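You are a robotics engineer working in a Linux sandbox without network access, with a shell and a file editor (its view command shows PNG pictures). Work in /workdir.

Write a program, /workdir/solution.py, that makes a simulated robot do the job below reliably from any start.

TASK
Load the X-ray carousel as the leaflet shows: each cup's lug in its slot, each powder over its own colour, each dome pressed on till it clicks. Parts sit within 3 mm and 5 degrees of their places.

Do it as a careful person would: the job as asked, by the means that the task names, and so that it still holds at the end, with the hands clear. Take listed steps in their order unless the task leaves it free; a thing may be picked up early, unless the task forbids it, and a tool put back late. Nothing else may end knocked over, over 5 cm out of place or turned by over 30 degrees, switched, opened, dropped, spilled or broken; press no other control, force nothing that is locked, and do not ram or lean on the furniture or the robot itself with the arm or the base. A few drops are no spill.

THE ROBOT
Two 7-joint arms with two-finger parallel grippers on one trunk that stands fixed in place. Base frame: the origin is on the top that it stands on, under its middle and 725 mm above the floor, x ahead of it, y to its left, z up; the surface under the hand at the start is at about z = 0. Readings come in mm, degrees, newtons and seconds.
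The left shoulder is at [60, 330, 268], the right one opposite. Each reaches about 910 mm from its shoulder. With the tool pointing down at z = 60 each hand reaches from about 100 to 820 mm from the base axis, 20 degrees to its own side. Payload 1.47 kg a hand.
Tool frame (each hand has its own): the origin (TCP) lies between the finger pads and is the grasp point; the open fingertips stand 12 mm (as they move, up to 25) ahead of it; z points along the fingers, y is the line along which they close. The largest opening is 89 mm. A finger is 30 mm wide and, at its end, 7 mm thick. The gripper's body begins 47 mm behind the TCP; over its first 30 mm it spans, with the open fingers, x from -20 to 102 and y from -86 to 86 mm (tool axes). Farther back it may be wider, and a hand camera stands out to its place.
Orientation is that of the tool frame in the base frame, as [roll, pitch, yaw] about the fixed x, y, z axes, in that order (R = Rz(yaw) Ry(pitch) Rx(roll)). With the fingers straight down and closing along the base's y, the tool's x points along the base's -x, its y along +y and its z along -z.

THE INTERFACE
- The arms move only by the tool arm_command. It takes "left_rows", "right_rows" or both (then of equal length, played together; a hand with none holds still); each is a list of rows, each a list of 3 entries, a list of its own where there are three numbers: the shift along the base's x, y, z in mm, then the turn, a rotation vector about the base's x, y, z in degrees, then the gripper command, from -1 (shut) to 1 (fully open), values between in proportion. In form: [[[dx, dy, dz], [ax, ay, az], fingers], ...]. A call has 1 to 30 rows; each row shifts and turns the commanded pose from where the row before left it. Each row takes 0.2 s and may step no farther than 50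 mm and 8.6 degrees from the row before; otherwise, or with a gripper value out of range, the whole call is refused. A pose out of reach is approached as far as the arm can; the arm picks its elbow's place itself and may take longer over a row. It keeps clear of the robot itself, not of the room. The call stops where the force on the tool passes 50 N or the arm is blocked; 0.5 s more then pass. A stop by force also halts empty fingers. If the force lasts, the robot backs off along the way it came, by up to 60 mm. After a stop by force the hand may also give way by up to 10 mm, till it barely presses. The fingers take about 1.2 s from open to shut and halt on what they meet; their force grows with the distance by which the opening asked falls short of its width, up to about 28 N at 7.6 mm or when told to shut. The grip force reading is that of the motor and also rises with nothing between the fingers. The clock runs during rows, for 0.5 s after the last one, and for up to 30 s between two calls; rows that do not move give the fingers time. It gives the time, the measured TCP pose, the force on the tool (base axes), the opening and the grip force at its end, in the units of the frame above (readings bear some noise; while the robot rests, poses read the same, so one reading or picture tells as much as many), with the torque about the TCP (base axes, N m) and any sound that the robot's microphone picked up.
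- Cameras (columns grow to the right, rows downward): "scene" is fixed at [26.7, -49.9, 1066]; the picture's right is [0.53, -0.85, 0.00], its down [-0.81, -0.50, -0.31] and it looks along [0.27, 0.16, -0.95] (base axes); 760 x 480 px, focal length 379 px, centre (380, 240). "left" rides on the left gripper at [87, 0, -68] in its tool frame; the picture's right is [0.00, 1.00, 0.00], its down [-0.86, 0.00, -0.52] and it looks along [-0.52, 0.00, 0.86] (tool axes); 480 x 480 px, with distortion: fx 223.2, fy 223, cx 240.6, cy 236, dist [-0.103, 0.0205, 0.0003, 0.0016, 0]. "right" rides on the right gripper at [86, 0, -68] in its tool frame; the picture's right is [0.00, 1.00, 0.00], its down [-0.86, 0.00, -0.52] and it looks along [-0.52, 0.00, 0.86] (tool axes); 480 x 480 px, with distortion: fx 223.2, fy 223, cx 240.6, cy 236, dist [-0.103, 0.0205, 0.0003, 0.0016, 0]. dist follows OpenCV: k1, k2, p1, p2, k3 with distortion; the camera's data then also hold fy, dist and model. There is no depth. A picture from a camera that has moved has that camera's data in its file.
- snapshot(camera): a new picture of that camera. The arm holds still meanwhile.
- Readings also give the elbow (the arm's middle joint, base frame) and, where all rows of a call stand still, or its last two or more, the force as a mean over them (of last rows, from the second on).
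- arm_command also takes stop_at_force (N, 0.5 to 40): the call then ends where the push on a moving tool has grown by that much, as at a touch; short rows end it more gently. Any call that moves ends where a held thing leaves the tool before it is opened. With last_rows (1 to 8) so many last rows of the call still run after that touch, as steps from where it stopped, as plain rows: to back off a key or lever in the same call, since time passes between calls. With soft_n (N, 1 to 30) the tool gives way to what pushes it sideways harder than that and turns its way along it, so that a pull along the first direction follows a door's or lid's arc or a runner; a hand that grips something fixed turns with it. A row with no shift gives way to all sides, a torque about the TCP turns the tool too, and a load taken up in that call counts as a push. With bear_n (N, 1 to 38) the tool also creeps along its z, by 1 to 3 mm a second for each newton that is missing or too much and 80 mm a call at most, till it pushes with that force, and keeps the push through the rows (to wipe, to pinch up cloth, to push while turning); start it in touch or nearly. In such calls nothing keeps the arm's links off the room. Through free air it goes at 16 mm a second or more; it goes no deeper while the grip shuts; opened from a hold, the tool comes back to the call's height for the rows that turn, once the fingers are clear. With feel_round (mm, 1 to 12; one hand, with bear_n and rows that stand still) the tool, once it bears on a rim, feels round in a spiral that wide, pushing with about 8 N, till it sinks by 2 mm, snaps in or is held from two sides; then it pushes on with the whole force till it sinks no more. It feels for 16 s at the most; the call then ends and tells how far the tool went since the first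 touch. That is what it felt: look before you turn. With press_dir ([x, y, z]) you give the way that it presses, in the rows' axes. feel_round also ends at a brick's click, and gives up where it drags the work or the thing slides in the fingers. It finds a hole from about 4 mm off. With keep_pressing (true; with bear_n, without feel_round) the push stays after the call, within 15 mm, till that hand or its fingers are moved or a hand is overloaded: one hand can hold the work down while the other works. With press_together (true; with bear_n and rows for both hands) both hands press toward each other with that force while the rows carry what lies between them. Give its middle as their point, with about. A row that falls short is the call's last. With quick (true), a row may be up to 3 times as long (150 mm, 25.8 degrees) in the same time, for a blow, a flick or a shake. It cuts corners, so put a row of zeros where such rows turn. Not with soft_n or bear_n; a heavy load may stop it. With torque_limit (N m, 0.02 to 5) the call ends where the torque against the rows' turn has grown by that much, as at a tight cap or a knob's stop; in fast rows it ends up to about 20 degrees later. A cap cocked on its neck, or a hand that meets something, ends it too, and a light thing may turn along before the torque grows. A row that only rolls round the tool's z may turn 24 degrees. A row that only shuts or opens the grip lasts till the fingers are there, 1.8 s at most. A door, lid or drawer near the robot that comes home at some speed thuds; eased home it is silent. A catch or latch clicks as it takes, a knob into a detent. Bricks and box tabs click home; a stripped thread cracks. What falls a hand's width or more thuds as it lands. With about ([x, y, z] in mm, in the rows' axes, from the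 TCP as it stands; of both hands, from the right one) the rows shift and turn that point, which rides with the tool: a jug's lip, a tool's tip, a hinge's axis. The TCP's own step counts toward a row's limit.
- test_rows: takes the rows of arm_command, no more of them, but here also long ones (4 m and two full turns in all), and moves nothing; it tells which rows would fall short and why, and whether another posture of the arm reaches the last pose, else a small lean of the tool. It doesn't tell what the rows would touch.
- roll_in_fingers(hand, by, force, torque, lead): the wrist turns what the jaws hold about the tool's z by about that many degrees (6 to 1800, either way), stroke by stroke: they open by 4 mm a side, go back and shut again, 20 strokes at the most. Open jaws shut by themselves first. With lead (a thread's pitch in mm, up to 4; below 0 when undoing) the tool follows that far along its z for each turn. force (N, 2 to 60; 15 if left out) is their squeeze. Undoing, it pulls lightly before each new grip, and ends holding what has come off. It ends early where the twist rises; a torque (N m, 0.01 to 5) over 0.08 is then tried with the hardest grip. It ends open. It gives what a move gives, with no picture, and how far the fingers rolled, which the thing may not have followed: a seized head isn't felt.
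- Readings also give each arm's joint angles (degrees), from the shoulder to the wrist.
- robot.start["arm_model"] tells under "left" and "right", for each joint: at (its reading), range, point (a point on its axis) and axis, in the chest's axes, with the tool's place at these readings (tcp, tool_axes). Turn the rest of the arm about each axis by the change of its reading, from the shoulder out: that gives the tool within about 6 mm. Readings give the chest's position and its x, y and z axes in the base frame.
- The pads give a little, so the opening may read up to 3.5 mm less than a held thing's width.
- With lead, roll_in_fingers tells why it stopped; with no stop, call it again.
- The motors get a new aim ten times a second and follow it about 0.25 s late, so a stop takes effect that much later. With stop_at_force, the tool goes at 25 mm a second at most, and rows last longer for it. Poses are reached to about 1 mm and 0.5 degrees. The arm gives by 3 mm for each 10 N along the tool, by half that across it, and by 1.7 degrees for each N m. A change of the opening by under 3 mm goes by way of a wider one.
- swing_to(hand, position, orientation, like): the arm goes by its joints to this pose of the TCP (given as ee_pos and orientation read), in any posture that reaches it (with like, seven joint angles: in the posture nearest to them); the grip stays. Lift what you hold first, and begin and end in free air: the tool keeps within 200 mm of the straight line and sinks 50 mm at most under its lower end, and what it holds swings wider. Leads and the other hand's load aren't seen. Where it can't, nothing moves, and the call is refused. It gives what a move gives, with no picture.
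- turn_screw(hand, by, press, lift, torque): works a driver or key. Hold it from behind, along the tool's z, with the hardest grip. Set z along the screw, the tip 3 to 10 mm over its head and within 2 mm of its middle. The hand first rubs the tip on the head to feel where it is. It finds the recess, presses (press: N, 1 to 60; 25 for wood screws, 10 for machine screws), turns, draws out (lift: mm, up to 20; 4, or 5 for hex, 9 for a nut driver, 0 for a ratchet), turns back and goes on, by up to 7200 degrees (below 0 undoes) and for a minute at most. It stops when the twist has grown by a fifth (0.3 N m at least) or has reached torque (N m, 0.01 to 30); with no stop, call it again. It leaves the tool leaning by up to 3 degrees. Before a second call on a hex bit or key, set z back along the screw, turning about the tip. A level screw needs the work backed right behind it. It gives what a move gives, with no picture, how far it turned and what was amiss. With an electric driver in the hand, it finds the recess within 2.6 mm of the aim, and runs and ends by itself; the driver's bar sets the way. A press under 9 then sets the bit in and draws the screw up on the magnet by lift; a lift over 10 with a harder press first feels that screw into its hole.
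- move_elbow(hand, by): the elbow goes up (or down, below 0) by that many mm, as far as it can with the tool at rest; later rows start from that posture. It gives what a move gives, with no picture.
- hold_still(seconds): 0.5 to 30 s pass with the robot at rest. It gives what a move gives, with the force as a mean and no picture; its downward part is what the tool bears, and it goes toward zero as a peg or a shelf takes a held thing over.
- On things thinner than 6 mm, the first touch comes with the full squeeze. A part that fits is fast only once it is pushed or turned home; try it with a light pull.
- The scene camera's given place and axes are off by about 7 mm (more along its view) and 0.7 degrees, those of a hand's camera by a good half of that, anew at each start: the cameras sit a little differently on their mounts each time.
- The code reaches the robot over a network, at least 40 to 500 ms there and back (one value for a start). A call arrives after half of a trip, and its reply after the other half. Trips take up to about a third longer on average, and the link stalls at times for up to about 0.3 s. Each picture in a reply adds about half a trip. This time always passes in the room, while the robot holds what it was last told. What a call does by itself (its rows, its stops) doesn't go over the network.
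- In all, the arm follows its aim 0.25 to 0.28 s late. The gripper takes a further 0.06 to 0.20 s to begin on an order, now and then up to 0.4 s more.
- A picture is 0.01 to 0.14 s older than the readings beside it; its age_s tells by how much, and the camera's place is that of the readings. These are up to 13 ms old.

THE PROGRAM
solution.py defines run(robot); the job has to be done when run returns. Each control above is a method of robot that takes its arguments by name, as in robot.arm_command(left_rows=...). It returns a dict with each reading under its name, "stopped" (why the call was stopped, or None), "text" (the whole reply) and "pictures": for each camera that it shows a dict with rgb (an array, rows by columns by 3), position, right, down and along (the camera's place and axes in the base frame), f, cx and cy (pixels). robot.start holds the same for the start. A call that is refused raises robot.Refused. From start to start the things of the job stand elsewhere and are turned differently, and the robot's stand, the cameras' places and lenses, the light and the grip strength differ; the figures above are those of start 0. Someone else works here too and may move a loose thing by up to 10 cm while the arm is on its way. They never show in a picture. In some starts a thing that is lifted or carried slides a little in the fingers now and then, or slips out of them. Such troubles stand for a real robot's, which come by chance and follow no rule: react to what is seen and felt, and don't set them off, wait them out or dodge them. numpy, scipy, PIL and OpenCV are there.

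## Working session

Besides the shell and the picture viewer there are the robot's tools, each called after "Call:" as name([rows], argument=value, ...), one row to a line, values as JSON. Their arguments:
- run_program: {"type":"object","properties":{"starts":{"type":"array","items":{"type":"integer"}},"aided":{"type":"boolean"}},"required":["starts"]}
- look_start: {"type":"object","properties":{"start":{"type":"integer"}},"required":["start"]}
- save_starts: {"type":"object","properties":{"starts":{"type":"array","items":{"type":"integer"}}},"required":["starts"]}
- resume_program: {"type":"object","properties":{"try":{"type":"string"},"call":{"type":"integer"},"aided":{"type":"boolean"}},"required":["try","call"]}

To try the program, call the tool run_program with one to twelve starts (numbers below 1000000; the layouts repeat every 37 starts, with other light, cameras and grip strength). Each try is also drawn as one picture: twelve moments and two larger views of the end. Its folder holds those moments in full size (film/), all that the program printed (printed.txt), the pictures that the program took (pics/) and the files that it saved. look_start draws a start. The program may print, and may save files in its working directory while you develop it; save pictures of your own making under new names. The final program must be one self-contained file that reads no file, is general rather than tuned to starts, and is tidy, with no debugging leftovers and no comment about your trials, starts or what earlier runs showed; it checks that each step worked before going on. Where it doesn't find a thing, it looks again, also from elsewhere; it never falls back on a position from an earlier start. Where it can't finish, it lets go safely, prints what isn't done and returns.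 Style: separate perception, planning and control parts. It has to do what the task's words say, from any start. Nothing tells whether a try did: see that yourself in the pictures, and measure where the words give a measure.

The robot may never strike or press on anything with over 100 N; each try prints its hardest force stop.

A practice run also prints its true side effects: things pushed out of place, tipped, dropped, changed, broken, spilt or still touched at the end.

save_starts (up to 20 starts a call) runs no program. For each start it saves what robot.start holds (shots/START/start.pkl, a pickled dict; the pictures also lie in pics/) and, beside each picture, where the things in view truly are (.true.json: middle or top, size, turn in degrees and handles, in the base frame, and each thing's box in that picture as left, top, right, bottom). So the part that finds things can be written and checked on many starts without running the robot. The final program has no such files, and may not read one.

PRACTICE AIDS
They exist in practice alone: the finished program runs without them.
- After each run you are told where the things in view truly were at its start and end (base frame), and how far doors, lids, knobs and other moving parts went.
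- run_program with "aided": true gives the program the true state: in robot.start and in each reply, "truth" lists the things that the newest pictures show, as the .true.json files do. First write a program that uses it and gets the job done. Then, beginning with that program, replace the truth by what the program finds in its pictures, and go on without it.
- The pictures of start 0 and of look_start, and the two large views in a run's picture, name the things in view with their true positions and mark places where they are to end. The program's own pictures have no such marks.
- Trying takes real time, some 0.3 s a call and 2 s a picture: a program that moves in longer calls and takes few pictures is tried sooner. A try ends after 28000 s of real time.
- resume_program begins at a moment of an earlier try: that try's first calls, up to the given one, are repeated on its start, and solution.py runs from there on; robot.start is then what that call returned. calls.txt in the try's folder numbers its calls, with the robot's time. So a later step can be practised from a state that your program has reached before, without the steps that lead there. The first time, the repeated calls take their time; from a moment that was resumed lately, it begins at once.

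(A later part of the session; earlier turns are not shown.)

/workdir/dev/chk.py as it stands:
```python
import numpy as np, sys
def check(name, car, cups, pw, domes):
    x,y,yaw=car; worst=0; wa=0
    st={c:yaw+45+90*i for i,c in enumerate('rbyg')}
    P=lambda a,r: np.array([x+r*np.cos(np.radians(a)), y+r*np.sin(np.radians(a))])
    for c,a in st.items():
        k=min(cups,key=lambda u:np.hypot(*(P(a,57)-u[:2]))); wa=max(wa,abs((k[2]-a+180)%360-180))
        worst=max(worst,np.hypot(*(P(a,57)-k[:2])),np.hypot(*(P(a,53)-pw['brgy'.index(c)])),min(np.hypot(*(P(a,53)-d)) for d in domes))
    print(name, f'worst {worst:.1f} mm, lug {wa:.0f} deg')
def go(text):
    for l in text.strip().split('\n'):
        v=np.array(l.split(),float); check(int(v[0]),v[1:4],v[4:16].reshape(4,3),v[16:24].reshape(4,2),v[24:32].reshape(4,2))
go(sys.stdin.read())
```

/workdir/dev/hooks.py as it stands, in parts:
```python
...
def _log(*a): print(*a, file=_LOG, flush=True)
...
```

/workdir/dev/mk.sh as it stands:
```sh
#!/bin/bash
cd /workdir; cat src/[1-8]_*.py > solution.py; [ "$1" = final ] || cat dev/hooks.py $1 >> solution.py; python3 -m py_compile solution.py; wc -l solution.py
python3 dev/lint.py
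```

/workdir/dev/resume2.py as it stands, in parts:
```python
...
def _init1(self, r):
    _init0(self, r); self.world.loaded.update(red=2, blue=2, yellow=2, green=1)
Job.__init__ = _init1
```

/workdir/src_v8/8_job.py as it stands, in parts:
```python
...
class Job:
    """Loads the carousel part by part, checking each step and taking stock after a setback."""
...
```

```bash
cd /workdir && cat src/5_plan.py src/6_choose.py
```

```text
# ======================================================================================
# Planning
# ======================================================================================

HOVER = 80.0            # how far the hand stands back from a part to look at it
PATH_MARGIN = 8.0
MAX_SWIVEL = 155.0      # of the hand camera, from pointing away from the shoulder
MAX_LUG_ANGLE = 60.0    # between a held cup's lug and the hand camera, if that is to see it
MAX_SEATING_LEAN = 24.0
RELAY_COST = 120.0      # of setting a part down on the way, in rows of travel
GRIPS = lattice(np.arange(-180, 180, 10), np.arange(-36, 37, 6))    # the tool's yaws and leans to choose from


def tool_pose(position, yaw, lean=0.0):
    """The tool with its fingers down, its camera toward yaw, and its body leaning to the camera's side."""
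    return upright(position, yaw) @ frame(turn=[180, 0, 0]) @ frame(turn=np.multiply.outer(lean, [0, -1, 0]))


def backed_off(tools, distance):
    return tools @ frame([0, 0, -distance])


def line(start, goal, step):
    """Tool poses, one a row and at most step apart, on the straight way to the goal."""
    count = int(max(length(origin(goal) - origin(start)) / step, length(turn_between(start, goal)) / 6)) + 1
    return between(start, goal, np.linspace(0, 1, count + 1)[1:])


def to_polar(hand, tools):
    """Tool poses as radius, azimuth and height about the shoulder, the camera's swivel, and the lean."""
    offset = origin(tools) - SHOULDER[hand]
    azimuth = heading(offset)
    return np.stack([length(offset[..., :2]), azimuth, origin(tools)[..., 2],
                     wrap(heading(tools[..., :3, 1]) + 90 - azimuth),
                     -np.degrees(np.arcsin(tools[..., 2, 0]))], -1)


def from_polar(hand, polar):
    radius, azimuth, z, swivel, lean = np.moveaxis(polar, -1, 0)
    position = SHOULDER[hand] * [1, 1, 0] + radius[..., None] * direction(azimuth) + z[..., None] * UP
    return tool_pose(position, azimuth + swivel, lean)


def row_count(start, end):
    """How many rows it takes at an easy pace from one polar pose to another."""
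    radius, azimuth, z, swivel, lean = np.moveaxis(end - start, -1, 0)
    arc = np.maximum(start[..., 0], end[..., 0]) * np.radians(azimuth)
    return np.hypot(np.sqrt(radius ** 2 + arc ** 2 + z ** 2) / 36, np.hypot(azimuth + swivel, lean) / 8)


def opening_for(shape):
    return 2 * shape.radius + 14


def carry_height(shape):
    """The least height of a carried part's foot that clears the carousel as it is then loaded."""
    return max(shape.seat + shape.height, KNOB_TOP) + 10


def hand_spheres(gap, shape=None, grip=None):
    """The gripper, and the part that it holds, as rows of centre and radius in the tool's frame."""
    tip, half = fingertip(gap), gap / 2
    finger = np.array([[x, half + 3.5, tip - 3.5, 3.5] for x in (-11.5, -4, 4, 11.5)]
                      + [[x, half + 5, tip - 19, 7] for x in (-8, 8)]
                      + [[0, half + 10, tip - 42, 15], [0, half + 22, tip - 65, 17],
                         [0, half + 28, tip - 85, 17], [0, 28, -90, 42]])
    body = [[0, 0, -130, 52], [0, 0, -190, 52], [0, 0, -255, 55],
            [92, 0, -78, 22], [62, 0, -105, 14], [-60, 0, -115, 16]]
    load = np.c_[apply(grip, circle(shape.radius - 4, 7, 45.0)), np.full(8, 7)] if shape else np.empty((0, 4))
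    return np.vstack([finger, finger * [1, -1, 1, 1], body, load])


def rod_distance(points, start, end):
    along = np.clip((points - start) @ (end - start) / length(end - start) ** 2, 0, 1)
    return length(points - start - along[..., None] * (end - start))


def solid_distance(excess):
    """Distance to a box or post from how far a point lies beyond its faces; below zero inside."""
    return length(np.maximum(excess, 0)) + np.minimum(excess.max(-1), 0)


class Space:
    """The room that one hand has to move in."""

    def __init__(self, world, arms, hand, spheres, without=None):
        self.hand, self.spheres = hand, spheres
        self.mishaps = [tool for side, tool in world.mishaps if side == hand]
        self.leaflet, self.leaflet_error = world.leaflet, world.leaflet_error
        self.posts = np.array([[*place[:2], radius, top] for place, radius, top in standing_things(world, without)])
        self.fences = room_fences(world)
        other = arms[OTHER[hand]]
        wrist, palm, camera = apply(other.tool, np.array([[0, 0, -WRIST_BACK], [0, 0, -40], [92, 0, -78]]))
        self.rods = [(*MAST, 25), (SHOULDER[OTHER[hand]], other.elbow, 95), (other.elbow, wrist, 90),
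                     (wrist, palm, 85), (palm, camera, 35)]

    def slack(self, tools, floor=0.0):
        """For each tool pose, the distance to each obstacle and to each limit of the arm."""
        centres = apply(tools, self.spheres[:, :3])
        z = centres[..., 2:]
        beside = length(centres[..., None, :2] - self.posts[:, :2]) - self.posts[:, 2]
        across, back, _ = np.moveaxis((centres - origin(self.leaflet)) @ self.leaflet[:3, :3], -1, 0)
        _, depth, height = leaflet_point(0, LEAFLET_LENGTH)
        sheet = np.stack([np.abs(across) - LEAFLET_HALF_WIDTH, np.maximum(
            z[..., 0] - height, (z[..., 0] * depth - back * height) / LEAFLET_LENGTH)], -1)
        plate = np.maximum(MAST_PLATE[0] - centres, centres - MAST_PLATE[1])
        walls = [np.maximum((limits - centres @ normals.T).min(-1), z[..., 0] - top)
                 for normals, limits, top in self.fences]
        distances = np.concatenate([
            z - floor, solid_distance(np.stack([beside, z - self.posts[:, 3]], -1)),
            np.stack([solid_distance(sheet) - self.leaflet_error, solid_distance(plate) - 4, *walls,
                      *(rod_distance(centres, start, end) - radius for start, end, radius in self.rods)], -1)], -1)
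        return np.concatenate([(distances - self.spheres[:, 3:]).min(-2), self.elbow_room(tools)[..., None],
                               reach_slack(self.hand, tools)], -1)

    def elbow_room(self, tools):
        normals, limits, _ = self.fences[0]
        return (limits - elbow_place(self.hand, tools) @ normals.T).min(-1) - ELBOW_RADIUS

    def clearance(self, tools, floor=0.0):
        return self.slack(tools, floor).min(-1)

    def over_things(self, polar):
        """Whether a part carried at these polar poses hangs over something."""
        places = SHOULDER[self.hand] + polar[..., :1] * direction(polar[..., 1])
        return np.any([np.hypot(places[..., 0] - x, places[..., 1] - y) < radius + CUP.radius + 8
                       for x, y, radius, _ in self.posts], 0)


def standing_things(world, without):
    """Place, radius and height of all round things, but for one part or station."""
    yield MAST[0], MAST_FOOT_RADIUS + 3, MAST_FOOT_TOP
    for shoulder in SHOULDER.values():
        yield shoulder, FLANGE_RADIUS + 3, FLANGE_TOP + 3
        yield shoulder, 58, 340
    for part in world.parts:
        if part is not without and part.error < 10 and part.score > 0.35:
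            yield origin(part.pose), part.shape.radius, origin(part.pose)[2] + part.shape.height
            if part.lug_seen:
                yield apply(part.pose, np.array([[LUG_END - 4, 0, 0]]))[0], 5, origin(part.pose)[2] + LUG_TOP
    if world.carousel is not None:
        yield origin(world.carousel), PLATE_RADIUS, PLATE_TOP
        yield origin(world.carousel), KNOB_RADIUS, KNOB_TOP
        for colour in STATIONS:
            if colour != without:
                centre = origin(world.seat(colour, CUP))
                yield centre, RING_OUTER, RING_TOP
                yield centre, CUP.radius, world.stack_top(colour)


def room_fences(world):
    """Normals, limits and heights of fences inside which no wall or furnishing can be.

    The bench runs about along the leaflet. Walls can only lie beyond the leaflet, the robot and the
    parts; low things such as boxes may stand nearer, along the back.
    """
    def fence(angles, supports, top):
        normals = direction(yaw_of(world.leaflet) + np.array(angles, float))
        return normals, np.max([point @ normals.T + room for points, room in supports for point in points], 0), top

    def corners(half_width, back):
        return apply(world.leaflet, lattice([-half_width, half_width], [back], [0]))

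    walls = [(corners(LEAFLET_HALF_WIDTH, 190), 10), (corners(680, -200), 0),
             (SHOULDER.values(), 220), (world.places, 160)]
    boxes = [(corners(LEAFLET_HALF_WIDTH, 50), 0), (corners(680, -200), 0), (world.places, 60)]
    return [fence([-20, 0, 20, 70, 80, 90, 100, 110, 160, 180, 200], walls, 2000),
            fence([70, 80, 90, 100, 110], boxes, 68)]


def arm_span(hand, tools):
    """The level way that the arm points at these tool poses, and the span from its shoulder to its forearm's end."""
    axis = tools[..., :3, 2]
    wrist = origin(tools) - WRIST_BACK * axis - SHOULDER[hand]
    outward = unit(wrist * [1, 1, 0])
    return outward, wrist - WRIST_OFFSET * unit(outward - axis * (outward * axis).sum(-1, keepdims=True))


def elbow_place(hand, tools):
    """Where, in plan, the raised elbow is at these tool poses."""
    outward, span = arm_span(hand, tools)
    bend = (UPPER_ARM ** 2 + length(span) ** 2 - FOREARM ** 2) / (2 * UPPER_ARM * length(span))
    rise = np.arctan2(span[..., 2], (span * outward).sum(-1)) + np.arccos(bend.clip(-1, 1))
    return SHOULDER[hand] + UPPER_ARM * np.cos(rise)[..., None] * outward


def reach_slack(hand, tools):
    """How far the arm is from being too stretched, too folded, too near a column or too twisted at these poses."""
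    def spacing(points, side):
        return length((points - SHOULDER[side])[..., :2])

    knuckles, wrist = apply(tools, lattice([0], [-40, 40], [-60])), origin(backed_off(tools, WRIST_BACK))
    outward, span = arm_span(hand, tools)
    swivels = wrap(heading(tools[..., :3, 1]) + 90 - heading(outward)), to_polar(hand, tools)[..., 3]
    return np.stack([UPPER_ARM + FOREARM - 14 - length(span),
                     spacing(wrist, hand) - 207, spacing(wrist, OTHER[hand]) - 195,
                     *(spacing(knuckles, side).min(-1) - 132 for side in HANDS),
                     np.maximum(MAX_SWIVEL - np.abs(swivels).max(0), -1)], -1)


def plan_path(space, posture, goal, rng, laden=False):
    """Tool poses, one a row, on a free way to the goal; None where none is found.

    The way is sought over random poses in between, and its legs are checked only when they are wanted.
    A laden hand goes round other things, rather than over them, where the way is not much longer.
    """
    def leg(first, second, density=1.0):
        count = int(density * costs[first, second]) + 1
        return from_polar(space.hand, np.linspace(nodes[first], nodes[second], count + 1)[1:])

    ends = to_polar(space.hand, np.array([posture.tool, goal]))
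    if abs(ends[0, 3]) > MAX_SWIVEL:
        twist = posture.joints[6] * np.sign(SHOULDER[space.hand][1])
        ends[0, 3] = twist + wrap(ends[0, 3] - twist)
    needed = np.minimum(space.slack(from_polar(space.hand, ends), CLUTTER_TOP).min(0) - 1, PATH_MARGIN)
    vias = ends[0] + (ends[1] - ends[0]) * (rng.uniform(-0.2, 1.2, (500, 1)) + rng.normal(0, 0.25, (500, 5))).clip(0, 1)
    scatter = rng.normal(0, [130, 20, 110, 30, 4], (500, 5)) * rng.uniform(0, 1, (500, 1))
    vias += np.where([0, 0, 1, 0, 0], np.abs(scatter) * rng.integers(0, 2, (500, 1)), scatter)
    around = np.vstack([to_polar(space.hand, frame(circle(80, 0, 30.0)) @ end) for end in (posture.tool, goal)])
    around[:, 3] = np.repeat(ends[:, 3], 12) + wrap(around[:, 3] - np.repeat(ends[:, 3], 12))
    vias = np.vstack([around, vias])
    nodes = np.vstack([ends, vias[space.clearance(from_polar(space.hand, vias), CLUTTER_TOP) > PATH_MARGIN][:150]])
    costs = row_count(nodes[:, None], nodes[None]) + 0.01
    graph, checked = costs + 1 + 0.05 * np.maximum(nodes[:, 2] - ends[:, 2].max(), 0), set()
    if laden:
        graph += 3 * costs * space.over_things(np.linspace(nodes[:, None], nodes[None], 25)[1::2]).mean(0)
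    for _ in range(900):
        _, previous = dijkstra(graph, indices=0, return_predecessors=True)
        if previous[1] < 0:
            break
        route = [1]
        while route[0] != 0:
            route.insert(0, previous[route[0]])
        legs = list(zip(route, route[1:]))
        for pair in set(legs) - checked:
            checked.add(pair)
            if (space.slack(leg(*pair, density=2.5), CLUTTER_TOP) < needed).any():
                graph[pair] = 0
        if all(graph[pair] for pair in legs):
            return np.concatenate([leg(*pair) for pair in legs])
    return None


# ---- Choosing grasps, places and viewpoints -----------------------------------------------

class Grasp(NamedTuple):
    """A way to pick up a part and seat it. Without a station, the part has to be set down somewhere handier."""
    cost: float
    hand: str
    part: Part
    tool: np.ndarray
    station: str = ""
    seating: np.ndarray = None
    blind: bool = False             # for a cup: its lug will not face the camera
    footing: np.ndarray = None      # for a tipped part: the bench, in the tool's frame, as it is set down


def likeness(tools, other):
    """How much (up to 1) these tool poses are like another, by the place of a mark on the wrist's side."""
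    mark = frame([30, 0, -WRIST_BACK])
    return np.exp(-(length(origin(tools @ mark) - origin(other @ mark)) / 30) ** 2)


def pose_cost(space, tools):
    """What speaks against working at these poses, counted in rows of travel; infinite if they are blocked."""
    room = reach_slack(space.hand, tools).min(-1)
    reached = room > 1
    room[reached] = np.min([space.clearance(backed_off(tools[reached], share * HOVER), floor=-99)
                            for share in (0, 0.3, 0.6, 1)], 0)
    radius, _, _, swivel, lean = to_polar(space.hand, tools).T
    apart = length((origin(backed_off(tools, WRIST_BACK)) - SHOULDER[OTHER[space.hand]])[:, :2])
    mishaps = sum(likeness(tools, other) for other in space.mishaps)
    cost = 2 * np.maximum(10 - room, 0) + np.maximum(radius - 520, 0) / 12 + np.maximum(300 - apart, 0) / 2 \
        + (swivel / 70) ** 2 + 1.5 * np.abs(lean) + 60 * np.maximum(mishaps - 1, 0)
    return np.where(room > 1, cost, np.inf)


def grip_poses(shape, yaws, leans):
    """Tool poses, in a part's frame, that take it by its wall. A leaning tool grips near its tips' low corner."""
    off_centre = np.clip(leans / 2, -7, 7)
    lowest = np.where((np.abs(leans) <= MAX_SEATING_LEAN) | (shape is CUP), shape.free, DOME.free)
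    height = lowest + (FINGER_HALF_WIDTH - np.abs(off_centre)) * np.abs(np.sin(np.radians(leans)))
    to_tcp = np.stack(np.broadcast_arrays(-off_centre, 0, -fingertip(2 * shape.radius)), -1)
    return tool_pose(np.multiply.outer(height, UP), yaws, leans) @ frame(to_tcp)


def righting_holds(part):
    """Tool poses that take a tipped powder across its width, with the footing and the extra cost of each.

    The tool sets the powder down at another lean, so that it comes from its head to its edge, or from that to its foot.
    Where there is no room for that, it first moves the powder as it is.
    """
    if tilt_of(part.pose) > 135:
        ways, off_centre, depth = lattice(np.arange(0, 360, 10), [-48], [36]), 7.8, -0.7
    else:
        ways, off_centre, depth = [[0, 0, -48], [0, 12, -36], [0, 24, -24], [180, -12, 36], [180, -24, 24]], 0, 3
        ways += [[yaw, lean, lean] for yaw in (0, 180) for lean in range(-36, 37, 12)]
    yaws, first_leans, last_leans = np.transpose(ways)
    middle = origin(part.pose @ frame(POWDER.height / 2 * UP))
    to_tcp = frame([off_centre, 0, depth - fingertip(2 * POWDER.radius)])
    return (tool_pose(middle, heading(part.pose[:3, 2]) + yaws, first_leans) @ to_tcp,
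            np.linalg.inv(tool_pose(POWDER.radius * UP, 0, last_leans) @ to_tcp),
            RELAY_COST * (first_leans == last_leans))


def hand_grasps(world, arms, hand, shape, parts):
    """The grasps by which one hand can lift these parts, each with every station that it can then serve.

    A cup is seated blind only if its lug has been seen, and setting it down once has not made it any handier.
    """
    yaws, leans = GRIPS.T
    holds, spheres = grip_poses(shape, yaws, leans), hand_spheres(opening_for(shape))
    lug_angles = np.abs(yaws) * (shape is CUP)
    seatable, awkwardness = np.abs(leans) <= MAX_SEATING_LEAN, (lug_angles / 18) ** 2
    blind = lug_angles[seatable] > MAX_LUG_ANGLE
    same_grip = np.eye(seatable.sum()) if shape is CUP else leans[seatable, None] == leans[seatable]
    seatings = {}
    for station in world.stations_for(shape):
        seats = world.seat(station, shape) @ holds[seatable]
        cost = pose_cost(Space(world, arms, hand, spheres, station), seats) \
            + np.where(blind, RELAY_COST, awkwardness[seatable])
        seatings[station] = seats, np.where(same_grip, cost, np.inf)
    for part in parts:
        tools, footings, extra = righting_holds(part) if part.tipped else (
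            part.pose @ holds, [None] * len(holds), part.relays * part.standing * (RELAY_COST + awkwardness))
        polar = to_polar(hand, tools)
        picking = pose_cost(Space(world, arms, hand, spheres, part), tools) \
            + row_count(to_polar(hand, arms[hand].tool), polar)
        yield from (Grasp(cost, hand, part, tool, footing=footing)
                    for cost, tool, footing in zip(picking + RELAY_COST + extra, tools, footings))
        for station in world.stations_for(shape, part.colour) if part.standing else ():
            seats, seating = seatings[station]
            costs = picking[seatable, None] + row_count(polar[seatable, None], to_polar(hand, seats)) + seating
            yield from (Grasp(row.min(), hand, part, tool, station, seats[row.argmin()], hidden)
                        for row, tool, hidden in zip(costs, tools[seatable], blind) if part.lug_seen or not hidden)


def plan_grasps(world, arms, hands, shape, parts):
    """The possible grasps of these parts, the best first.

    A part that lies on something goes before all others. Doubtful parts, and any hand but the first, cost extra.
    """
    def rank(grasp):
        return grasp.cost + 30 * (grasp.hand != hands[0]) + 150 * max(0.45 - grasp.part.score, 0) \
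            + 70 * (grasp.part.failures[grasp.hand] + 5 * refuted[grasp.part]) + 2 * RELAY_COST * grasp.part.standing

    refuted = {part: world.refutations(part) for part in parts}
    grasps = [grasp for hand in hands
              for grasp in hand_grasps(world, left_alone(world, arms, hand), hand, shape, parts)]
    return sorted((grasp for grasp in grasps if np.isfinite(grasp.cost)), key=rank)


def handiest(point):
    """The hand that has this point nearest to the middle of its reach."""
    return min(HANDS, key=lambda hand: abs(length(point - SHOULDER[hand]) - 480))


def left_alone(world, arms, hand):
    """Both arms' postures as they will be when the other one is parked."""
    other = OTHER[hand]
    tool = next(iter(plan_parking(world, arms, other)), arms[other].tool)
    return {hand: arms[hand], other: arms[other]._replace(tool=tool, elbow=SHOULDER[other] + 290 * UP)}


def cheapest_first(poses, costs):
    return [poses[index] for index in np.argsort(costs) if np.isfinite(costs[index])]


def plan_seating(world, arms, hand, station, shape, grip):
    """Tool poses that put the held part in its place, the best first."""
    turns = upright(yaw=np.zeros(1) if shape is CUP else np.arange(0, 360, 10.0))
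    seats = world.seat(station, shape) @ turns @ np.linalg.inv(grip)
    space = Space(world, arms, hand, hand_spheres(opening_for(shape)), station)
    return cheapest_first(seats, pose_cost(space, seats)
                          + row_count(to_polar(hand, arms[hand].tool), to_polar(hand, seats)))


def plan_feeling(goal, attempt):
    """Tool poses at which to try a part on its seat: the goal, then to each side, wider with each attempt."""
    sides = direction(yaw_of(goal) + 45 * attempt + np.array([20, 200, 110, 290]))
    return [goal, *frame((0.8 + 0.35 * attempt) * sides) @ goal]


def can_seat(world, arms, hand, part):
    """Whether there is any pose in which this hand can put the part in its place."""
    holds = grip_poses(part.shape, *GRIPS[np.abs(GRIPS[:, 1]) <= MAX_SEATING_LEAN].T)
    space = partial(Space, world, left_alone(world, arms, hand), hand, hand_spheres(opening_for(part.shape)))
    return any(np.isfinite(pose_cost(space(station), world.seat(station, part.shape) @ holds)).any()
               for station in world.stations_for(part.shape, part.colour))


def plan_resting(world, arms, hand, held, grip):
    """Tool poses that stand the held part on open bench, handy for the arm that is to seat it."""
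    def distance(point):
        return length((BENCH_CELLS - point)[:, :2])

    bench = cv2.convexHull(np.float32([*world.places, *SHOULDER.values(), origin(world.carousel)])[:, :2].copy())
    on_bench = np.array([cv2.pointPolygonTest(bench, cell[:2], False) >= 0 for cell in BENCH_CELLS])
    room = np.min([distance(origin(world.carousel)) - PLATE_RADIUS, distance(MAST[0]) - 130,
                   (origin(world.leaflet) - BENCH_CELLS) @ world.leaflet[:3, 1] - 50,
                   *(distance(origin(part.pose)) - part.shape.radius - part.error for part in world.parts)], 0)
    loader = min([name for name in HANDS if can_seat(world, arms, name, held)] or HANDS,
                 key=lambda name: length(origin(world.carousel) - SHOULDER[name]))
    costs = distance(origin(arms[hand].tool)) / 36 + distance(origin(world.carousel)) / 72 \
        + np.maximum(np.abs(distance(SHOULDER[loader]) - 430) - 170, 0) + np.maximum(75 - room, 0)
    spots = cheapest_first(BENCH_CELLS, np.where(on_bench & (room > 45), costs, np.inf))[:25]
    tools = (upright(np.reshape(spots, (-1, 1, 3)), np.arange(0, 360, 15.0)) @ np.linalg.inv(grip)).reshape(-1, 4, 4)
    space = Space(world, arms, hand, hand_spheres(opening_for(held.shape)))
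    return cheapest_first(tools, pose_cost(space, tools) + np.arange(len(tools)) / 60
                          + row_count(to_polar(hand, arms[hand].tool), to_polar(hand, tools)))


def free_poses(world, arms, hand, polar):
    """Those of these polar poses that are well clear of everything, and the rows to each."""
    tools = from_polar(hand, polar)
    free = Space(world, arms, hand, hand_spheres(arms[hand].gap)).clearance(tools, CLUTTER_TOP) > 2 * PATH_MARGIN
    return tools[free], row_count(to_polar(hand, arms[hand].tool), polar[free])


def plan_parking(world, arms, hand):
    """Poses in which an idle arm is out of the other's way, the best first."""
    outward = np.sign(SHOULDER[hand][1])
    tools, rows = free_poses(world, arms, hand, lattice(
        [260, 320], outward * np.arange(-60, 61, 10), [300, 360], np.arange(-120, 121, 30), [0]))
    busiest = (SHOULDER[OTHER[hand]] + origin(world.leaflet)) / 2
    return cheapest_first(tools, rows - length((origin(tools) - busiest)[:, :2]) / 8)


def plan_glance(hand, tool):
    """Another viewpoint that is safe while nothing is known of the room: a little higher, and turned on the spot."""
    polar = to_polar(hand, tool)
    return from_polar(hand, polar + [0, 0, 15, -np.copysign(50, polar[3]), 0])


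def foresee(world, view, tool, tools):
    """The views that a hand camera, now at tool, would have from other tool poses."""
    for pose in tools @ np.linalg.inv(tool) @ view.pose:
        moved = copy(view)
        moved.pose = pose
        hide_stand(moved)
        hide_leaflet(moved, world.leaflet)
        yield moved


def plan_search(world, arms, views, busy_hand, rng):
    """Hands and poses from which most of the doubtful bench shows, the best first."""
    weights = world.doubt * bench_prior(world, BENCH_CELLS)
    options = []
    for hand, view in views.items():
        grid = lattice([260, 400, 540], np.arange(-100, 101, 25), [170, 320], [-110, 0, 110], [0])
        tools, rows = free_poses(world, arms, hand, grid + rng.uniform(-1, 1, grid.shape) * [30, 12, 20, 25, 0])
        gains = np.array([weights @ cell_quality(without_carousel(seen, world))
                          for seen in foresee(world, view, arms[hand].tool, tools)])
        worth = gains / (rows + (60 if hand == busy_hand else 100))
        options += [(value, hand, tool) for value, tool in zip(worth, tools)]
    return [option[1:] for option in sorted(options, key=lambda option: -option[0])]


def plan_overview(world, arms, hand, mount):
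    """Poses that bring the hand's camera over the carousel without turning the tool, the best first."""
    tool = arms[hand].tool
    shift = (origin(world.carousel) - origin(tool @ mount)) * [1, 1, 0]
    tools = frame(lattice([1, 0.7, 0.4, 0], [30, 80, 130]) @ [shift, UP]) @ tool
    return free_poses(world, arms, hand, to_polar(hand, tools))[0]


def plan_inspection(world, arms, hand, view, centre, side, height):
    """Poses from which the hand camera, swivelled to one side or none, sees all round a point; the best first."""
    swivel = 115 * side
    outward = direction(heading(centre - SHOULDER[hand]) + swivel)
    wished = to_polar(hand, tool_pose(centre + 30 * outward + height * UP, 0))
    wished[3] = swivel
    polar = wished + lattice([-160, -120, -80, -40, 0, 40, 80], [-8, 0, 8], [0, 40], np.arange(-60, 61, 20), [0])
    tools, _ = free_poses(world, arms, hand, polar)
    around = centre + circle(RING_CIRCLE + 15, RING_TOP)
    shown = np.array([seen.shows(around).mean() for seen in foresee(world, view, arms[hand].tool, tools)])
    return cheapest_first(tools, row_count(wished, to_polar(hand, tools)) + 40 * np.maximum(0.8 - shown, 0))
```

```bash
cd /workdir && for r in 048_start447 052_start453; do echo == $r; grep -n -B7 -A12 "no free way" runs/$r/log.txt | cut -c1-210; done; grep -l "no free way" runs/04[2-9]*/printed.txt runs/05*/printed.txt
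```

```text
== 048_start447
203-   #161 t306.4 arm_c r n5  [230.4 -78.1 104.4] [179.8  -0.3  14.6] F [ 0.9 -0.9 -0.3] gap 39.6 J [ 29 -23  29 160  16  42  30]   
204-   #162 snap 33 right
205-reach_for =========== right red powder [ 119.2 -393.8    0. ] yaw 0.0 tilt 0.0 real 364 | d[354,321]e2s9 d[449,297]e27s9 d[466,-183]e2s9 d[187,-293]e2s9 rp[119,-394]e4s6
206-calibrate right
207-  calibrate -> [ 79.7  -4.1 -63. ] [ 268.4 -116.8    0. ] yaw -45.4 tilt 0.0
208-   #163 TEST right hand would fall short: row 18 (row 18: the arm would meet the robot's body; short by 15.0 mm and 0.0 degrees; another posture of the arm reaches the last pose)
209-   #164 TEST right hand would fall short: row 17 (row 17: the arm would meet the robot's body; short by 22.0 mm and 0.0 degrees; no clear posture reaches the last pose from here; it does with the tool turne
210:SETBACK in travel the right hand has no free way
211-recover right
212-   #165 t311.2 arm_c r n2  [230.4 -78.2 104.3] [179.8  -0.3  14.6] F [ 0.5 -0.5 -0.1] gap 88.4 J [ 29 -23  29 160  16  42  30]   
213-   #166 snap 34 right
214-reach_for =========== right red powder [ 119.2 -393.8    0. ] yaw 0.0 tilt 0.0 real 370 | d[354,321]e2s9 d[449,297]e27s9 d[466,-183]e2s9 d[187,-293]e2s9 rp[119,-394]e4s6
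215-calibrate right
216-  calibrate -> [ 79.7  -4.1 -63. ] [ 268.4 -116.9    0. ] yaw -45.5 tilt 0.0
217-   #168 t317.6 arm_c r n19  [ 154.7 -437.1   96.6] [180.   35.9 -49.9] F [ 1.  -0.6  0.3] gap 44.0 J [-24 -21 -26 161  -7  75   8]   
218-   #169 snap 35 right
219-   #171 t320.8 arm_c r n3  [ 153.6 -441.7   96.5] [180.   35.9 -49.9] F [ 0.5  0.  -1. ] gap 44.0 J [-24 -21 -27 160  -8  75   8]   
220-  reach_for -> RELAY cost 182 [ 116.8 -399.3    0. ] yaw 0.0 tilt 0.0 tool [ 98.5 -50.6  31.    0.6  36. ] | TRUE red powder sample err [-1.2  0.7  0. ] yaw -21.0 tilt 0
221-   #172 t322.7 arm_c r n5  [ 134.3 -420.    55.9] [180.   36.  -49.9] F [-0.3 -0.8 -0.2] gap 44.0 J [-25 -18 -28 168  -9  65   7]   
222-   #173 t325.3 arm_c r n9 {'stop_at_force': 6} [ 123.3 -406.9   29.6] [180.   36.  -49.8] F [ 0.   0.3 -0.3] gap 44.0 J [-24 -14 -29 171  -8  58   6]   
== 052_start453
99-   #78 t142.6 arm_c l n5  [200.  -49.4  61. ] [-180.     0.  -159.9] F [-0.3  0.3  0.4] gap 57.8 J [  88   30  -24  108 -163  -45   74]   
100-   #79 t145.0 arm_c l n8 {'stop_at_force': 6} [200.  -49.8  31. ] [-180.     0.  -159.9] F [0.6 0.  0.3] gap 57.8 J [  89   34  -26  109 -158  -42   70]   
101-   #80 t146.6 arm_c l n2  [200.  -49.7  31. ] [-180.     0.  -159.9] F [ 0.5  0.1 -0.5] gap 43.8 J [  89   34  -26  109 -158  -42   70]   
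102-   #81 snap 17 left
103-  pick -> [0.2, -0.0, 31.0] pitch -0.0 spin 21.2
104-   #82 t148.9 arm_c l n5  [200.8 -49.2  78.9] [-179.9    0.  -159.9] F [-1.  -0.1  0.3] gap 43.8 J [  91   29  -30  108 -161  -48   72]   HELD d[-0.4  0.1 -0.1] yaw 1 tilt 0
105-   #83 TEST left hand would fall short: row 5 (row 5: the arm would meet the other arm; short by 20.0 mm and 1.0 degrees; another posture of the arm reaches the last pose)
106:SETBACK in travel the left hand has no free way
107-recover left
108-rest left
109-   #85 t151.2 arm_c l n3  [200.2 -50.5  78.6] [ 180.     0.  -158.9] F [-1.2 -0.6 -0.8] gap 43.8 J [  92   30  -30  107 -161  -48   73]   HELD d[ 0.2 -0.4  0.6] yaw 1 tilt 0
110-   #86 snap 18 left
111-  check_grip -> True [0.2, -0.0, 31.0] pitch -0.0 spin 21.3| TRUE sample cup err [0.  0.4 0.6] yaw -179.0 tilt 0
112-   #88 t155.1 arm_c l n3  [200.1 -50.5  78.6] [ 180.     0.  -158.9] F [ 0.4 -0.5 -1.2] gap 43.8 J [  92   30  -30  107 -161  -48   73]   HELD d[ 0.1 -0.4  0.6] yaw 1 tilt 0
113-   #89 t159.7 arm_c l n20 {'stop_at_force': 3} [199.6 -50.   31.1] [-179.9    0.  -158.9] F [-1.1  0.   0.2] gap 43.8 J [  89   34  -27  109 -157  -42   70] STOP stopped in row 19 (left hand): the force on 
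114-  touch_down -> off [-0.6 -0.1  2.1]
115-   #90 t161.3 arm_c l n2  [199.6 -50.   31.1] [ 180.     0.  -158.9] F [ 0.4 -0.6  0.6] gap 54.1 J [  89   34  -27  109 -157  -42   70]   HELD d[-0.6 -0.2  0.1] yaw 1 tilt 0
116-   #91 t163.3 arm_c l n6  [199.6 -50.3 104.6] [ 179.7   -0.1 -158.8] F [ 0.6 -0.3  0.8] gap 54.1 J [  94   28  -32  106 -162  -52   74]   
117-   #92 t165.1 arm_c l n2  [199.6 -50.3 104.4] [ 179.7   -0.1 -158.8] F [ 1.5 -1.4  0.2] gap 88.8 J [  94   28  -32  106 -162  -52   74]   
118-   #93 snap 19 left
runs/048_start447/printed.txt
runs/052_start453/printed.txt
runs/054_start484/printed.txt
```

```bash
cd /workdir && cat src/4_watch.py; cat dev/ed.py dev/resume.py; ls dev
```

```text
def measure_held(view, part, pose, way, limits):
    """The pose of a gripped part that may have slid along this way and turned about its own axis, or None."""
    def moved(values):
        return frame(np.multiply.outer(values[..., 0], way)) @ pose @ upright(yaw=values[..., 1])

    eye, to_camera = eye_in(pose, view), np.linalg.inv(view.pose)
    lug_shows = part.shape is CUP and abs(heading(eye)) < 80
    moves = lattice(np.arange(*limits, 0.5), np.arange(-15, 16, 1.5) if lug_shows else [0])
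    body = held_outline(part, eye) if part.shape is DOME else part_outline(part.shape, eye)
    edges = join([body, lug_outline(eye), lug_outline(eye, lifted=True)]) if lug_shows else body
    start = moves[(pose_scores(view, edges, moved(moves)) - np.abs(moves) @ [0.005, 0.002]).argmax()]
    fit = fit_outline([view], partial(held_outline, part), lambda values: [to_camera @ moved(start + values)],
                      (1.0, 3.0 if lug_shows else 0.01), (2, 2))
    return moved(start + fit.values) if fit.share > 0.3 else None


def shows_part(view, part):
    """Whether a view shows a part about at its pose."""
    if part.colour:
        top = view.project(apply(part.pose, circle(8, part.shape.height)))
        return read(view.colour_map(part.colour), top).mean() > 0.5
    poses = part.pose @ frame(lattice(*[np.arange(-1.5, 1.6, 0.75)] * 3))
    return pose_scores(view, part_outline(part.shape, eye_in(part.pose, view)), poses).max() > 0.22


# ---- Parts that lie on other things ------------------------------------------------------

# The height of each thing's top against the distance from its axis.
PROFILES = {"cup": ([0, 15.9, 16, 18, 18.1, 22], [17, 17, 22, 22, 16, 16]),
            "powder": ([0, 15], [14, 14]),
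            "dome": ([0, 8, 14, 18, 20, 22], [24.6, 23.4, 20.4, 16.4, 10, 10]),
            "ring": ([0, RING_INNER - 0.1, RING_INNER, RING_OUTER], [0, 0, RING_TOP, RING_TOP]),
            "plate": ([0, KNOB_RADIUS, KNOB_RADIUS + 0.1, PLATE_RADIUS], [KNOB_TOP, KNOB_TOP, PLATE_TOP, PLATE_TOP])}


def relief(world, points):
    """How high the known things stand at these points of the bench."""
    things = [("plate", world.carousel), *((part.shape.name, part.pose) for part in world.parts if part.standing)]
    for station, count in world.loaded.items():
        things += [("ring", world.carousel @ station_frame(station)),
                   *((shape.name, world.seat(station, shape)) for shape in STACK[:count])]
    heights = np.zeros(len(points), np.float32)
    for name, pose in things:
        top = origin(pose)[2] + np.interp(length((points - origin(pose))[:, :2]), *PROFILES[name], right=-99)
        np.maximum(heights, top, out=heights)
    return heights


def lying_poses(world, shape, centre, reach):
    """For each mm of a square, the pose in which a part would lie on whatever is under it."""
    rim_size, size = int(shape.radius), 2 * reach + 1
    span = np.arange(-reach - rim_size, reach + rim_size + 1)
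    ground = relief(world, centre + lattice(span, span, [0])).reshape(len(span), len(span))
    sole = [circle(shape.radius - 0.4, 0, 7.5)] + [circle(shape.radius * share, 0, 30.0) for share in (0.4, 0.75)]
    sole = (np.vstack(sole) if shape is not DOME else np.vstack([sole[0], circle(19, 0)])).round().astype(int)
    turns = lattice(*[np.arange(-36, 37, 3)] * 2, [0])
    turns = turns[length(turns) <= 36]
    lowest, best = np.full((size, size), np.inf), np.zeros((size, size), int)
    for index, normal in enumerate(frame(turn=turns)[:, :3, 2]):
        drops = (sole @ normal / normal[2]).astype(np.float32)
        heights = np.max([ground[i:i + size, j:j + size] + drop for (i, j, _), drop in zip(sole + rim_size, drops)], 0)
        best[heights < lowest] = index
        lowest = np.minimum(lowest, heights)
    places = centre * [1, 1, 0] + lattice(*[span[rim_size:-rim_size]] * 2, [0]) + lowest.reshape(-1, 1) * UP
    return frame(places, turns[best.ravel()])[lowest.ravel() > 1]


def find_lying(views, world, part, centre, reach):
    """The pose near centre in which the views best show this part lying on something, and how well."""
    def scores(poses):
        total = 0
        for view in views:
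            eye = origin(view.pose) - origin(poses).mean(0)
            total = total + pose_scores(view, part_outline(part.shape, eye), poses)
            if part.colour:
                tops = view.project(apply(poses, np.vstack([circle(radius, 14, 45.0) for radius in (4, 10)])))
                total = total + 0.5 * (read(view.colour_map(part.colour), tops).mean(1) - 0.6)
        return total / len(views)

    poses = lying_poses(world, part.shape, centre, reach)
    _, patches = np.unique((origin(poses) - centre + 20)[:, :2] // 40, axis=0, return_inverse=True)
    found = []
    for patch in np.unique(patches):
        some = poses[patches.ravel() == patch]
        found.append(max(zip(scores(some), some), key=lambda pair: pair[0]))
    best = (0.0, None)
    for score, pose in sorted(found, key=lambda pair: -pair[0])[:3]:
        for step in (1.0, 1.0, 0.5):
            moves = lattice(*[[-step, 0, step]] * 5, [0])
            some = pose @ frame(moves[:, :3], 2 * moves[:, 3:])
            score, pose = max(zip(scores(some) - 0.002 * length(moves), some), key=lambda pair: pair[0])
        best = max(best, (score, pose), key=lambda pair: pair[0])
    return best[1], best[0]


# ---- Powders that may have tipped over in a fall -----------------------------------------

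def colour_patches(view, colour):
    """The places on the bench where a view shows a lone patch of this colour that is about a powder's size."""
    patches = cv2.morphologyEx(np.uint8(view.colour_map(colour) * view.bench > 0.5), cv2.MORPH_CLOSE, np.ones((9, 9)))
    _, _, boxes, middles = cv2.connectedComponentsWithStats(patches)
    points = view.on_plane(middles, POWDER.radius)
    widths, areas = boxes[:, 2:4].max(1) / view.scale(points), boxes[:, 4] / view.scale(points) ** 2
    return points[(view.scale(points) > 0.3) & (widths > 18) & (widths < 60) & (areas > 55)] * [1, 1, 0]


def colour_fit(view, colour, poses):
    """The share (up to 1) of a colour in the view that a powder's top and band account for at each of these poses."""
    top = lattice(*[np.arange(-3, 4) * 3.4] * 2, [13.4])
    top = top[length(top[:, :2]) < 12.85]
    band = cylinder(POWDER.radius, 6.9, 9.9)
    normals = np.vstack([np.tile(UP, (len(top), 1)), unit(band * [1, 1, 0])])
    sides = unit(np.cross(normals, [0.3, 0.5, 0.8]))
    pixels, along, across = (view.project(apply(poses, np.vstack([top, band]) + 0.034 * step))
                             for step in (0, sides, np.cross(normals, sides)))
    areas = np.maximum(-1e4 * np.linalg.det(np.stack([along - pixels, across - pixels], -1)), 0)
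    coloured = view.colour_map(colour) * view.bench
    agreement = coloured + cv2.dilate(coloured, np.ones((3, 3))) - view.bench
    (left, upper), (right, lower) = np.percentile(pixels, [0, 100], axis=(0, 1)).clip(0).astype(int)
    return (areas * read(agreement, pixels)).sum(1) / (coloured[upper:lower, left:right].sum() + 30)


def find_fallen(views, colour, centre, reach):
    """The pose of a powder that stands on its foot, edge or head near centre, and whether the views bear it out."""
    def best(poses):
        scores = np.mean([colour_fit(view, colour, poses) for view in views], 0)
        return poses[scores.argmax()], scores.max()

    def spread(stances, step):
        places = frame(centre + lattice(*[np.arange(-reach, reach + 0.1, step)] * 2, [0]))
        return (places[:, None] @ stances @ frame(-half)).reshape(-1, 4, 4)

    half = POWDER.height / 2 * UP
    on_edge = upright(POWDER.radius * UP, np.arange(0, 360, 15.0)) @ frame(turn=[0, 90, 0])
    pose, _ = best(np.vstack([spread(frame(half, [[0, 0, 0], [180, 0, 0]]), 1), spread(on_edge, 2)]))
    moves = lattice(*[np.arange(-2, 2.1, 0.5)] * 2, [0], np.arange(-10, 11, 2))
    pose, score = best(upright(origin(pose) + moves[:, :3], moves[:, 3]) @ frame(-origin(pose)) @ pose)
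    return pose, score > (0.25 if tilt_of(pose) > 135 else 0.62)    # on its head it shows a mere sliver of colour


def looks_tipped(view, part):
    """Whether a close view from well above shows that what seemed an upright powder is not."""
    place = origin(part.pose)
    telling = part.colour and part.error < 2 and unit(origin(view.pose) - place)[2] > 0.8 \
        and view.shows_bench(place + circle(22, 10)).all()
    return telling and tilt_of(find_fallen([view], part.colour, place, 14)[0]) > 60


# ---- Keeping the world up to date ---------------------------------------------------------

def merge_parts(world, view, found):
    """Enter the parts found in a view, and strike those that it plainly shows to be gone."""
    def apart(pair):
        return length(origin(pair[0].pose) - origin(pair[1].pose))

    unmatched, new = list(world.parts), list(found)
    for old, seen in sorted(((old, seen) for old in world.parts for seen in found if str(old) == str(seen)), key=apart):
        if old in unmatched and seen in new and apart((old, seen)) < 22 + old.error + seen.error:
            unmatched.remove(old)
            new.remove(seen)
            moved = apart((old, seen)) > 1 + old.error + seen.error
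            if old.lug_seen and not seen.lug_seen and not moved:
                seen.pose, seen.lug_seen = upright(origin(seen.pose), yaw_of(old.pose)), True
            if moved or seen.error < old.error + 1:
                old.pose, old.lug_seen, old.error = seen.pose, seen.lug_seen, seen.error
            elif seen.lug_seen and not old.lug_seen:
                old.pose, old.lug_seen = upright(origin(old.pose), yaw_of(seen.pose)), True
            old.score = max(old.score, seen.score)
    for old in unmatched:
        around = apply(old.pose, cylinder(old.shape.radius + 5, 0, old.shape.height))
        if not view.error and view.scale(origin(old.pose)) > 0.85 and view.shows_bench(around).all():
            world.strike(old)
    world.parts += new
    world.places += [origin(part.pose) for part in found if (part.score > 0.42 or part.lug_seen) and part.error < 30]


def merge_traces(world, view):
    """Enter where a view shows the powders' colours on open bench."""
    for colour in STATIONS:
        for point in colour_patches(view, colour):
            off_carousel = length(point - origin(world.carousel)) > PLATE_RADIUS + 4 + view.error
            if off_carousel and bench_prior(world, point) > 0.3:
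                world.traces[colour] = point


class Cameras:
    """Takes pictures, masks the robot in them, and enters what they show in the world."""

    def __init__(self, robot, arms, world):
        self.robot, self.arms, self.world = robot, arms, world
        self.mounts = {hand: np.linalg.inv(arms[hand].tool) @ camera_pose(robot.start["pictures"][hand])
                       for hand in HANDS}
        self.calibrated = set()

    def hand_view(self, hand, picture):
        """A hand camera's picture with only its own gripper masked."""
        posture, exact = self.arms[hand], hand in self.calibrated
        view = View(picture, posture.tool @ self.mounts[hand], 0 if exact else 12)
        hide_gripper(view, posture.tool, posture.gap, 2 if exact else 6)
        return view

    def blank_view(self, hand):
        """A view that only serves to tell what the hand's camera can see."""
        return self.hand_view(hand, self.robot.start["pictures"][hand])

    def view(self, camera, picture=None):
        picture = picture or self.robot.snapshot(camera=camera)["pictures"][camera]
        view = self.hand_view(camera, picture) if camera in HANDS else View(picture, camera_pose(picture), 25)
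        hide_stand(view)
        for hand in HANDS:
            if hand != camera:
                hide_arm(view, hand, self.arms[hand].elbow, self.arms[hand].tool)
        view.backdrop = view.bench.copy()
        if self.world.leaflet is not None:
            hide_leaflet(view, self.world.leaflet)
        return view

    def calibrate(self, hand, views):
        """Correct a hand camera's mount by its views of the carousel; tells whether they agree."""
        result = calibrate_camera(views, self.world.carousel, self.world)
        if result is not None:
            correction, self.world.carousel = result
            self.mounts[hand] = self.mounts[hand] @ correction
            self.calibrated.add(hand)
        return result is not None

    def note_leaflet(self, views):
        """Enter a closer measure of the leaflet's pose, if these views show enough of it."""
        score, pose = best_leaflet(views, self.world.leaflet, np.arange(-6, 6.1, 1.0), 28, 28, 4)
        if score > 0.1:
            self.world.leaflet, self.world.leaflet_error = pose, 7.0

    def note_carousel(self, view):
        """Enter the carousel's pose if the view shows it, and tell whether it does."""
        known, pose = self.world.carousel, find_carousel(view, self.world)
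        if pose is not None:
            error = view.error_at(origin(pose))
            if known is None or error < 3 or length(origin(pose) - origin(known)) > error:
                self.world.carousel = pose
        return pose is not None

    def note(self, view):
        """Enter all that a view shows of the bench."""
        self.note_carousel(view)
        world, view = self.world, without_carousel(view, self.world)
        found = find_parts(view, world.parts)
        merge_parts(world, view, [part for part in found
                                  if bench_prior(world, origin(part.pose)) > 0.02 and not looks_tipped(view, part)])
        if world.carousel is not None:
            merge_traces(world, view)
        world.doubt *= 1 - cell_quality(view)


def without_carousel(view, world):
    """A copy of a view in which the carousel and its load are masked."""
    view = copy(view)
    if world.carousel is not None:
        view.hide_standing(apply(world.carousel, cylinder(PLATE_RADIUS + 1, 0, PLATE_TOP)))
        hide_load(view, world.carousel, world)
    return view


def bench_prior(world, points):
    """How likely (up to 1) parts are to stand at these points: they are set out before the leaflet."""
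    across, back, _ = ((points - origin(world.leaflet)) @ world.leaflet[:3, :3]).T
    return np.exp(-(across / 580) ** 4 - ((back + 220) / 320) ** 4)


def cell_quality(view):
    """How likely a view is to reveal a part in each cell of the bench."""
    corners = BENCH_CELLS[:, None] + circle(24, 12, 90.0)
    return view.shows_bench(corners).all(1) * np.interp(view.scale(BENCH_CELLS), [0.3, 0.45, 0.7], [0, 0.7, 0.95])


def rep(f,*pairs):
    p='/workdir/src/'+f; s=open(p).read()
    for a,b in zip(pairs[::2],pairs[1::2]):
        assert a in s,(f,a[:60]); s=s.replace(a,b)
    open(p,'w').write(s)
def cut(f,start,end,new):
    p='/workdir/src/'+f; s=open(p).read(); i=s.index(start); j=s.index(end,i+1) if end else len(s)
    open(p,'w').write(s[:i]+new+s[j:])
_run2 = run
def run(robot):
    robot.start['pictures'] = {c: robot.snapshot(camera=c)['pictures'][c] for c in ('left', 'right', 'scene')}
    _run2(robot)
M3.npy
M5.npy
a.txt
b.txt
calR.npy
chk.py
cu.py
cv0.py
dm1.py
dm2.py
dm3.py
dm4.py
dr.py
drop.py
e1.py
e2.py
e3.py
e4.py
e5.py
e6.py
ed.py
exp1.py
final_v1.py
final_v2.py
final_v3.py
final_v8.py
g1.py
g2.py
g3.py
g4.py
g5.py
g6.py
g7.py
glance.py
h1.py
h2.py
h3.py
h4.py
h5.py
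held.pkl
heldcups.pkl
hooks.py
hover.pkl
hoverdomes.pkl
ins.py
k1.py
k10.py
k11.py
k12.py
k13.py
k14.py
k15.py
k16.py
k17.py
k18.py
k19.py
k2.py
k20.py
k3.py
k4.py
k5.py
k6.py
k7.py
k8.py
k9.py
ld.py
lint.py
mk.sh
noclick.py
p1.py
p2.py
p3.py
p4.py
p5.py
p6.py
probe.py
q1.py
q10.py
q2.py
q3.py
q4.py
q5.py
q6.py
q7.py
q8.py
q9.py
r1.py
r2.py
r3.py
r4.py
resume.py
resume2.py
se1.py
se2.py
se3.py
sheet.py
short.py
sl.py
sol_built.py
sp2.py
sp3.py
sp4.py
spin.py
st.sh
sv.py
t1.py
t10.py
t11.py
t12.py
t13.py
t2.py
t2b.py
t3.py
t4.py
t4b.py
t5.py
t5a.py
t6.py
t7.py
t8.py
t9.py
tip.py
tr.py
u1.py
u2.py
v.sh
x.py
x2.py
xlib.py
```

```bash
cd /workdir && dev/mk.sh && python3 dev/chk.py <<'EOF'
477 235 126 -96 200 170 128 191 91 -141 271 81 -50 280 162 39 277 159 269 84 193 93 202 167 202 167 277 159 269 84 194 93
478 242 122 4 280 164 48 199 160 140 204 80 -132 285 85 -42 201 157 278 161 282 87 207 83 277 161 202 157 282 87 207 83
479 205 101 17 255 75 -27 179 51 -118 156 127 152 232 152 62 159 125 230 148 252 76 180 54 159 125 230 148 252 76 181 54
480 210 94 0 250 133 45 169 134 136 169 53 -134 250 53 -45 172 132 247 131 247 56 172 56 247 131 172 132 172 56 247 56
481 272 173 -142 216 180 173 329 166 -7 279 229 83 265 116 -97 325 167 266 120 219 179 279 225 220 179 279 225 265 120 325 167
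482 242 100 59 188 86 -165 256 45 -76 297 113 15 228 154 104 191 87 229 151 294 112 255 49 294 112 229 151 191 87 255 49
483 304 -72 -80 257 -40 145 271 -119 -124 350 -104 -33 336 -25 56 334 -28 347 -102 274 -116 260 -42 334 -28 260 -42 273 -115 347 -102
485 467 -240 -145 477 -183 81 524 -249 -9 457 -296 -99 411 -231 170 520 -249 457 -292 415 -231 476 -187 458 -292 476 -187 520 -249 415 -231
486 346 186 -142 403 179 -6 352 243 83 289 193 173 339 130 -97 399 180 339 134 293 193 352 239 352 239 293 193 339 133 399 179
487 338 237 -102 385 268 32 307 285 123 368 190 -57 290 207 -148 382 266 366 193 292 209 309 282 309 282 382 266 366 193 293 209
488 368 -162 -143 361 -219 -98 312 -155 173 376 -107 83 424 -171 -8 421 -170 361 -216 315 -155 375 -111 375 -111 315 -155 361 -215 421 -170
EOF
```

```text
2295 solution.py
long lines: []
477 worst 1.0 mm, lug 1 deg
478 worst 1.6 mm, lug 1 deg
479 worst 1.5 mm, lug 1 deg
480 worst 1.3 mm, lug 1 deg
481 worst 0.8 mm, lug 0 deg
482 worst 1.3 mm, lug 1 deg
483 worst 1.0 mm, lug 2 deg
485 worst 1.2 mm, lug 1 deg
486 worst 1.0 mm, lug 1 deg
487 worst 1.8 mm, lug 1 deg
488 worst 1.6 mm, lug 1 deg
```

Call:
run_program(starts=[484], aided=true)

```text
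start 484: the program ran to its end; ended at 462 s after 276 calls; force stops 0; side effects: none; picture: runs/055_start484/film.png
truly, at the start (base frame, mm): sample carousel middle [269.0, -117.0, 19.0], turned -91.0 degrees; sample cup middle [124.0, 19.0, 11.0], turned -93.0 degrees; blue powder sample middle [388.0, -346.0, 7.0], turned 64.0 degrees; sample cup middle [94.0, 111.0, 11.0], turned 107.0 degrees; sample cup middle [225.0, 61.0, 11.0], turned 118.0 degrees; green powder sample middle [299.0, -401.0, 7.0], turned 122.0 degrees; sample cup middle [375.0, 176.0, 11.0], turned 37.0 degrees; yellow powder sample middle [268.0, -546.0, 7.0], turned 17.0 degrees; sample dome middle [455.0, 346.0, 12.0], turned 107.0 degrees; sample dome middle [353.0, 322.0, 12.0], turned 170.0 degrees; sample dome middle [187.0, -293.0, 12.0], turned -101.0 degrees; sample dome middle [467.0, -183.0, 12.0], turned 180.0 degrees; leaflet middle [628.0, -31.0, 133.0], turned -87.0 degrees
truly, at the end (base frame, mm): sample carousel middle [269.0, -117.0, 19.0], turned -91.0 degrees; sample cup middle [228.0, -157.0, 23.0], turned -136.0 degrees; blue powder sample middle [306.0, -81.0, 36.0], turned 69.0 degrees; sample cup middle [229.0, -76.0, 23.0], turned 133.0 degrees; red powder sample middle [306.0, -155.0, 36.0], turned -6.0 degrees; sample cup middle [309.0, -78.0, 23.0], turned 45.0 degrees; green powder sample middle [231.0, -154.0, 36.0], turned 136.0 degrees; sample cup middle [308.0, -158.0, 23.0], turned -46.0 degrees; yellow powder sample middle [232.0, -79.0, 36.0], turned 29.0 degrees; sample dome middle [306.0, -81.0, 40.0], turned 102.0 degrees; sample dome middle [232.0, -79.0, 40.0], turned 173.0 degrees; sample dome middle [231.0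, -154.0, 40.0], turned -98.0 degrees; sample dome middle [305.0, -155.0, 40.0], turned -176.0 degrees
The carousel is loaded.
```

```bash
cd /workdir && sed 's/red=2, blue=2, yellow=2, green=1/red=1, blue=2, yellow=2, green=2/' dev/resume2.py > dev/resume3.py && cat >> dev/resume3.py <<'EOF'
_sv = Job.survey
def _sv1(self):
    _sv(self); self.hand = 'right'; _log('TRACES', self.world.traces)
    self.world.parts = [p for p in self.world.parts if p.colour != 'red']
    self.world.traces['red'] = np.array([119., -396, 0])
Job.survey = _sv1
MAX_ROUNDS = 6
EOF
dev/mk.sh dev/resume3.py
```

```text
2310 solution.py
long lines: []
```

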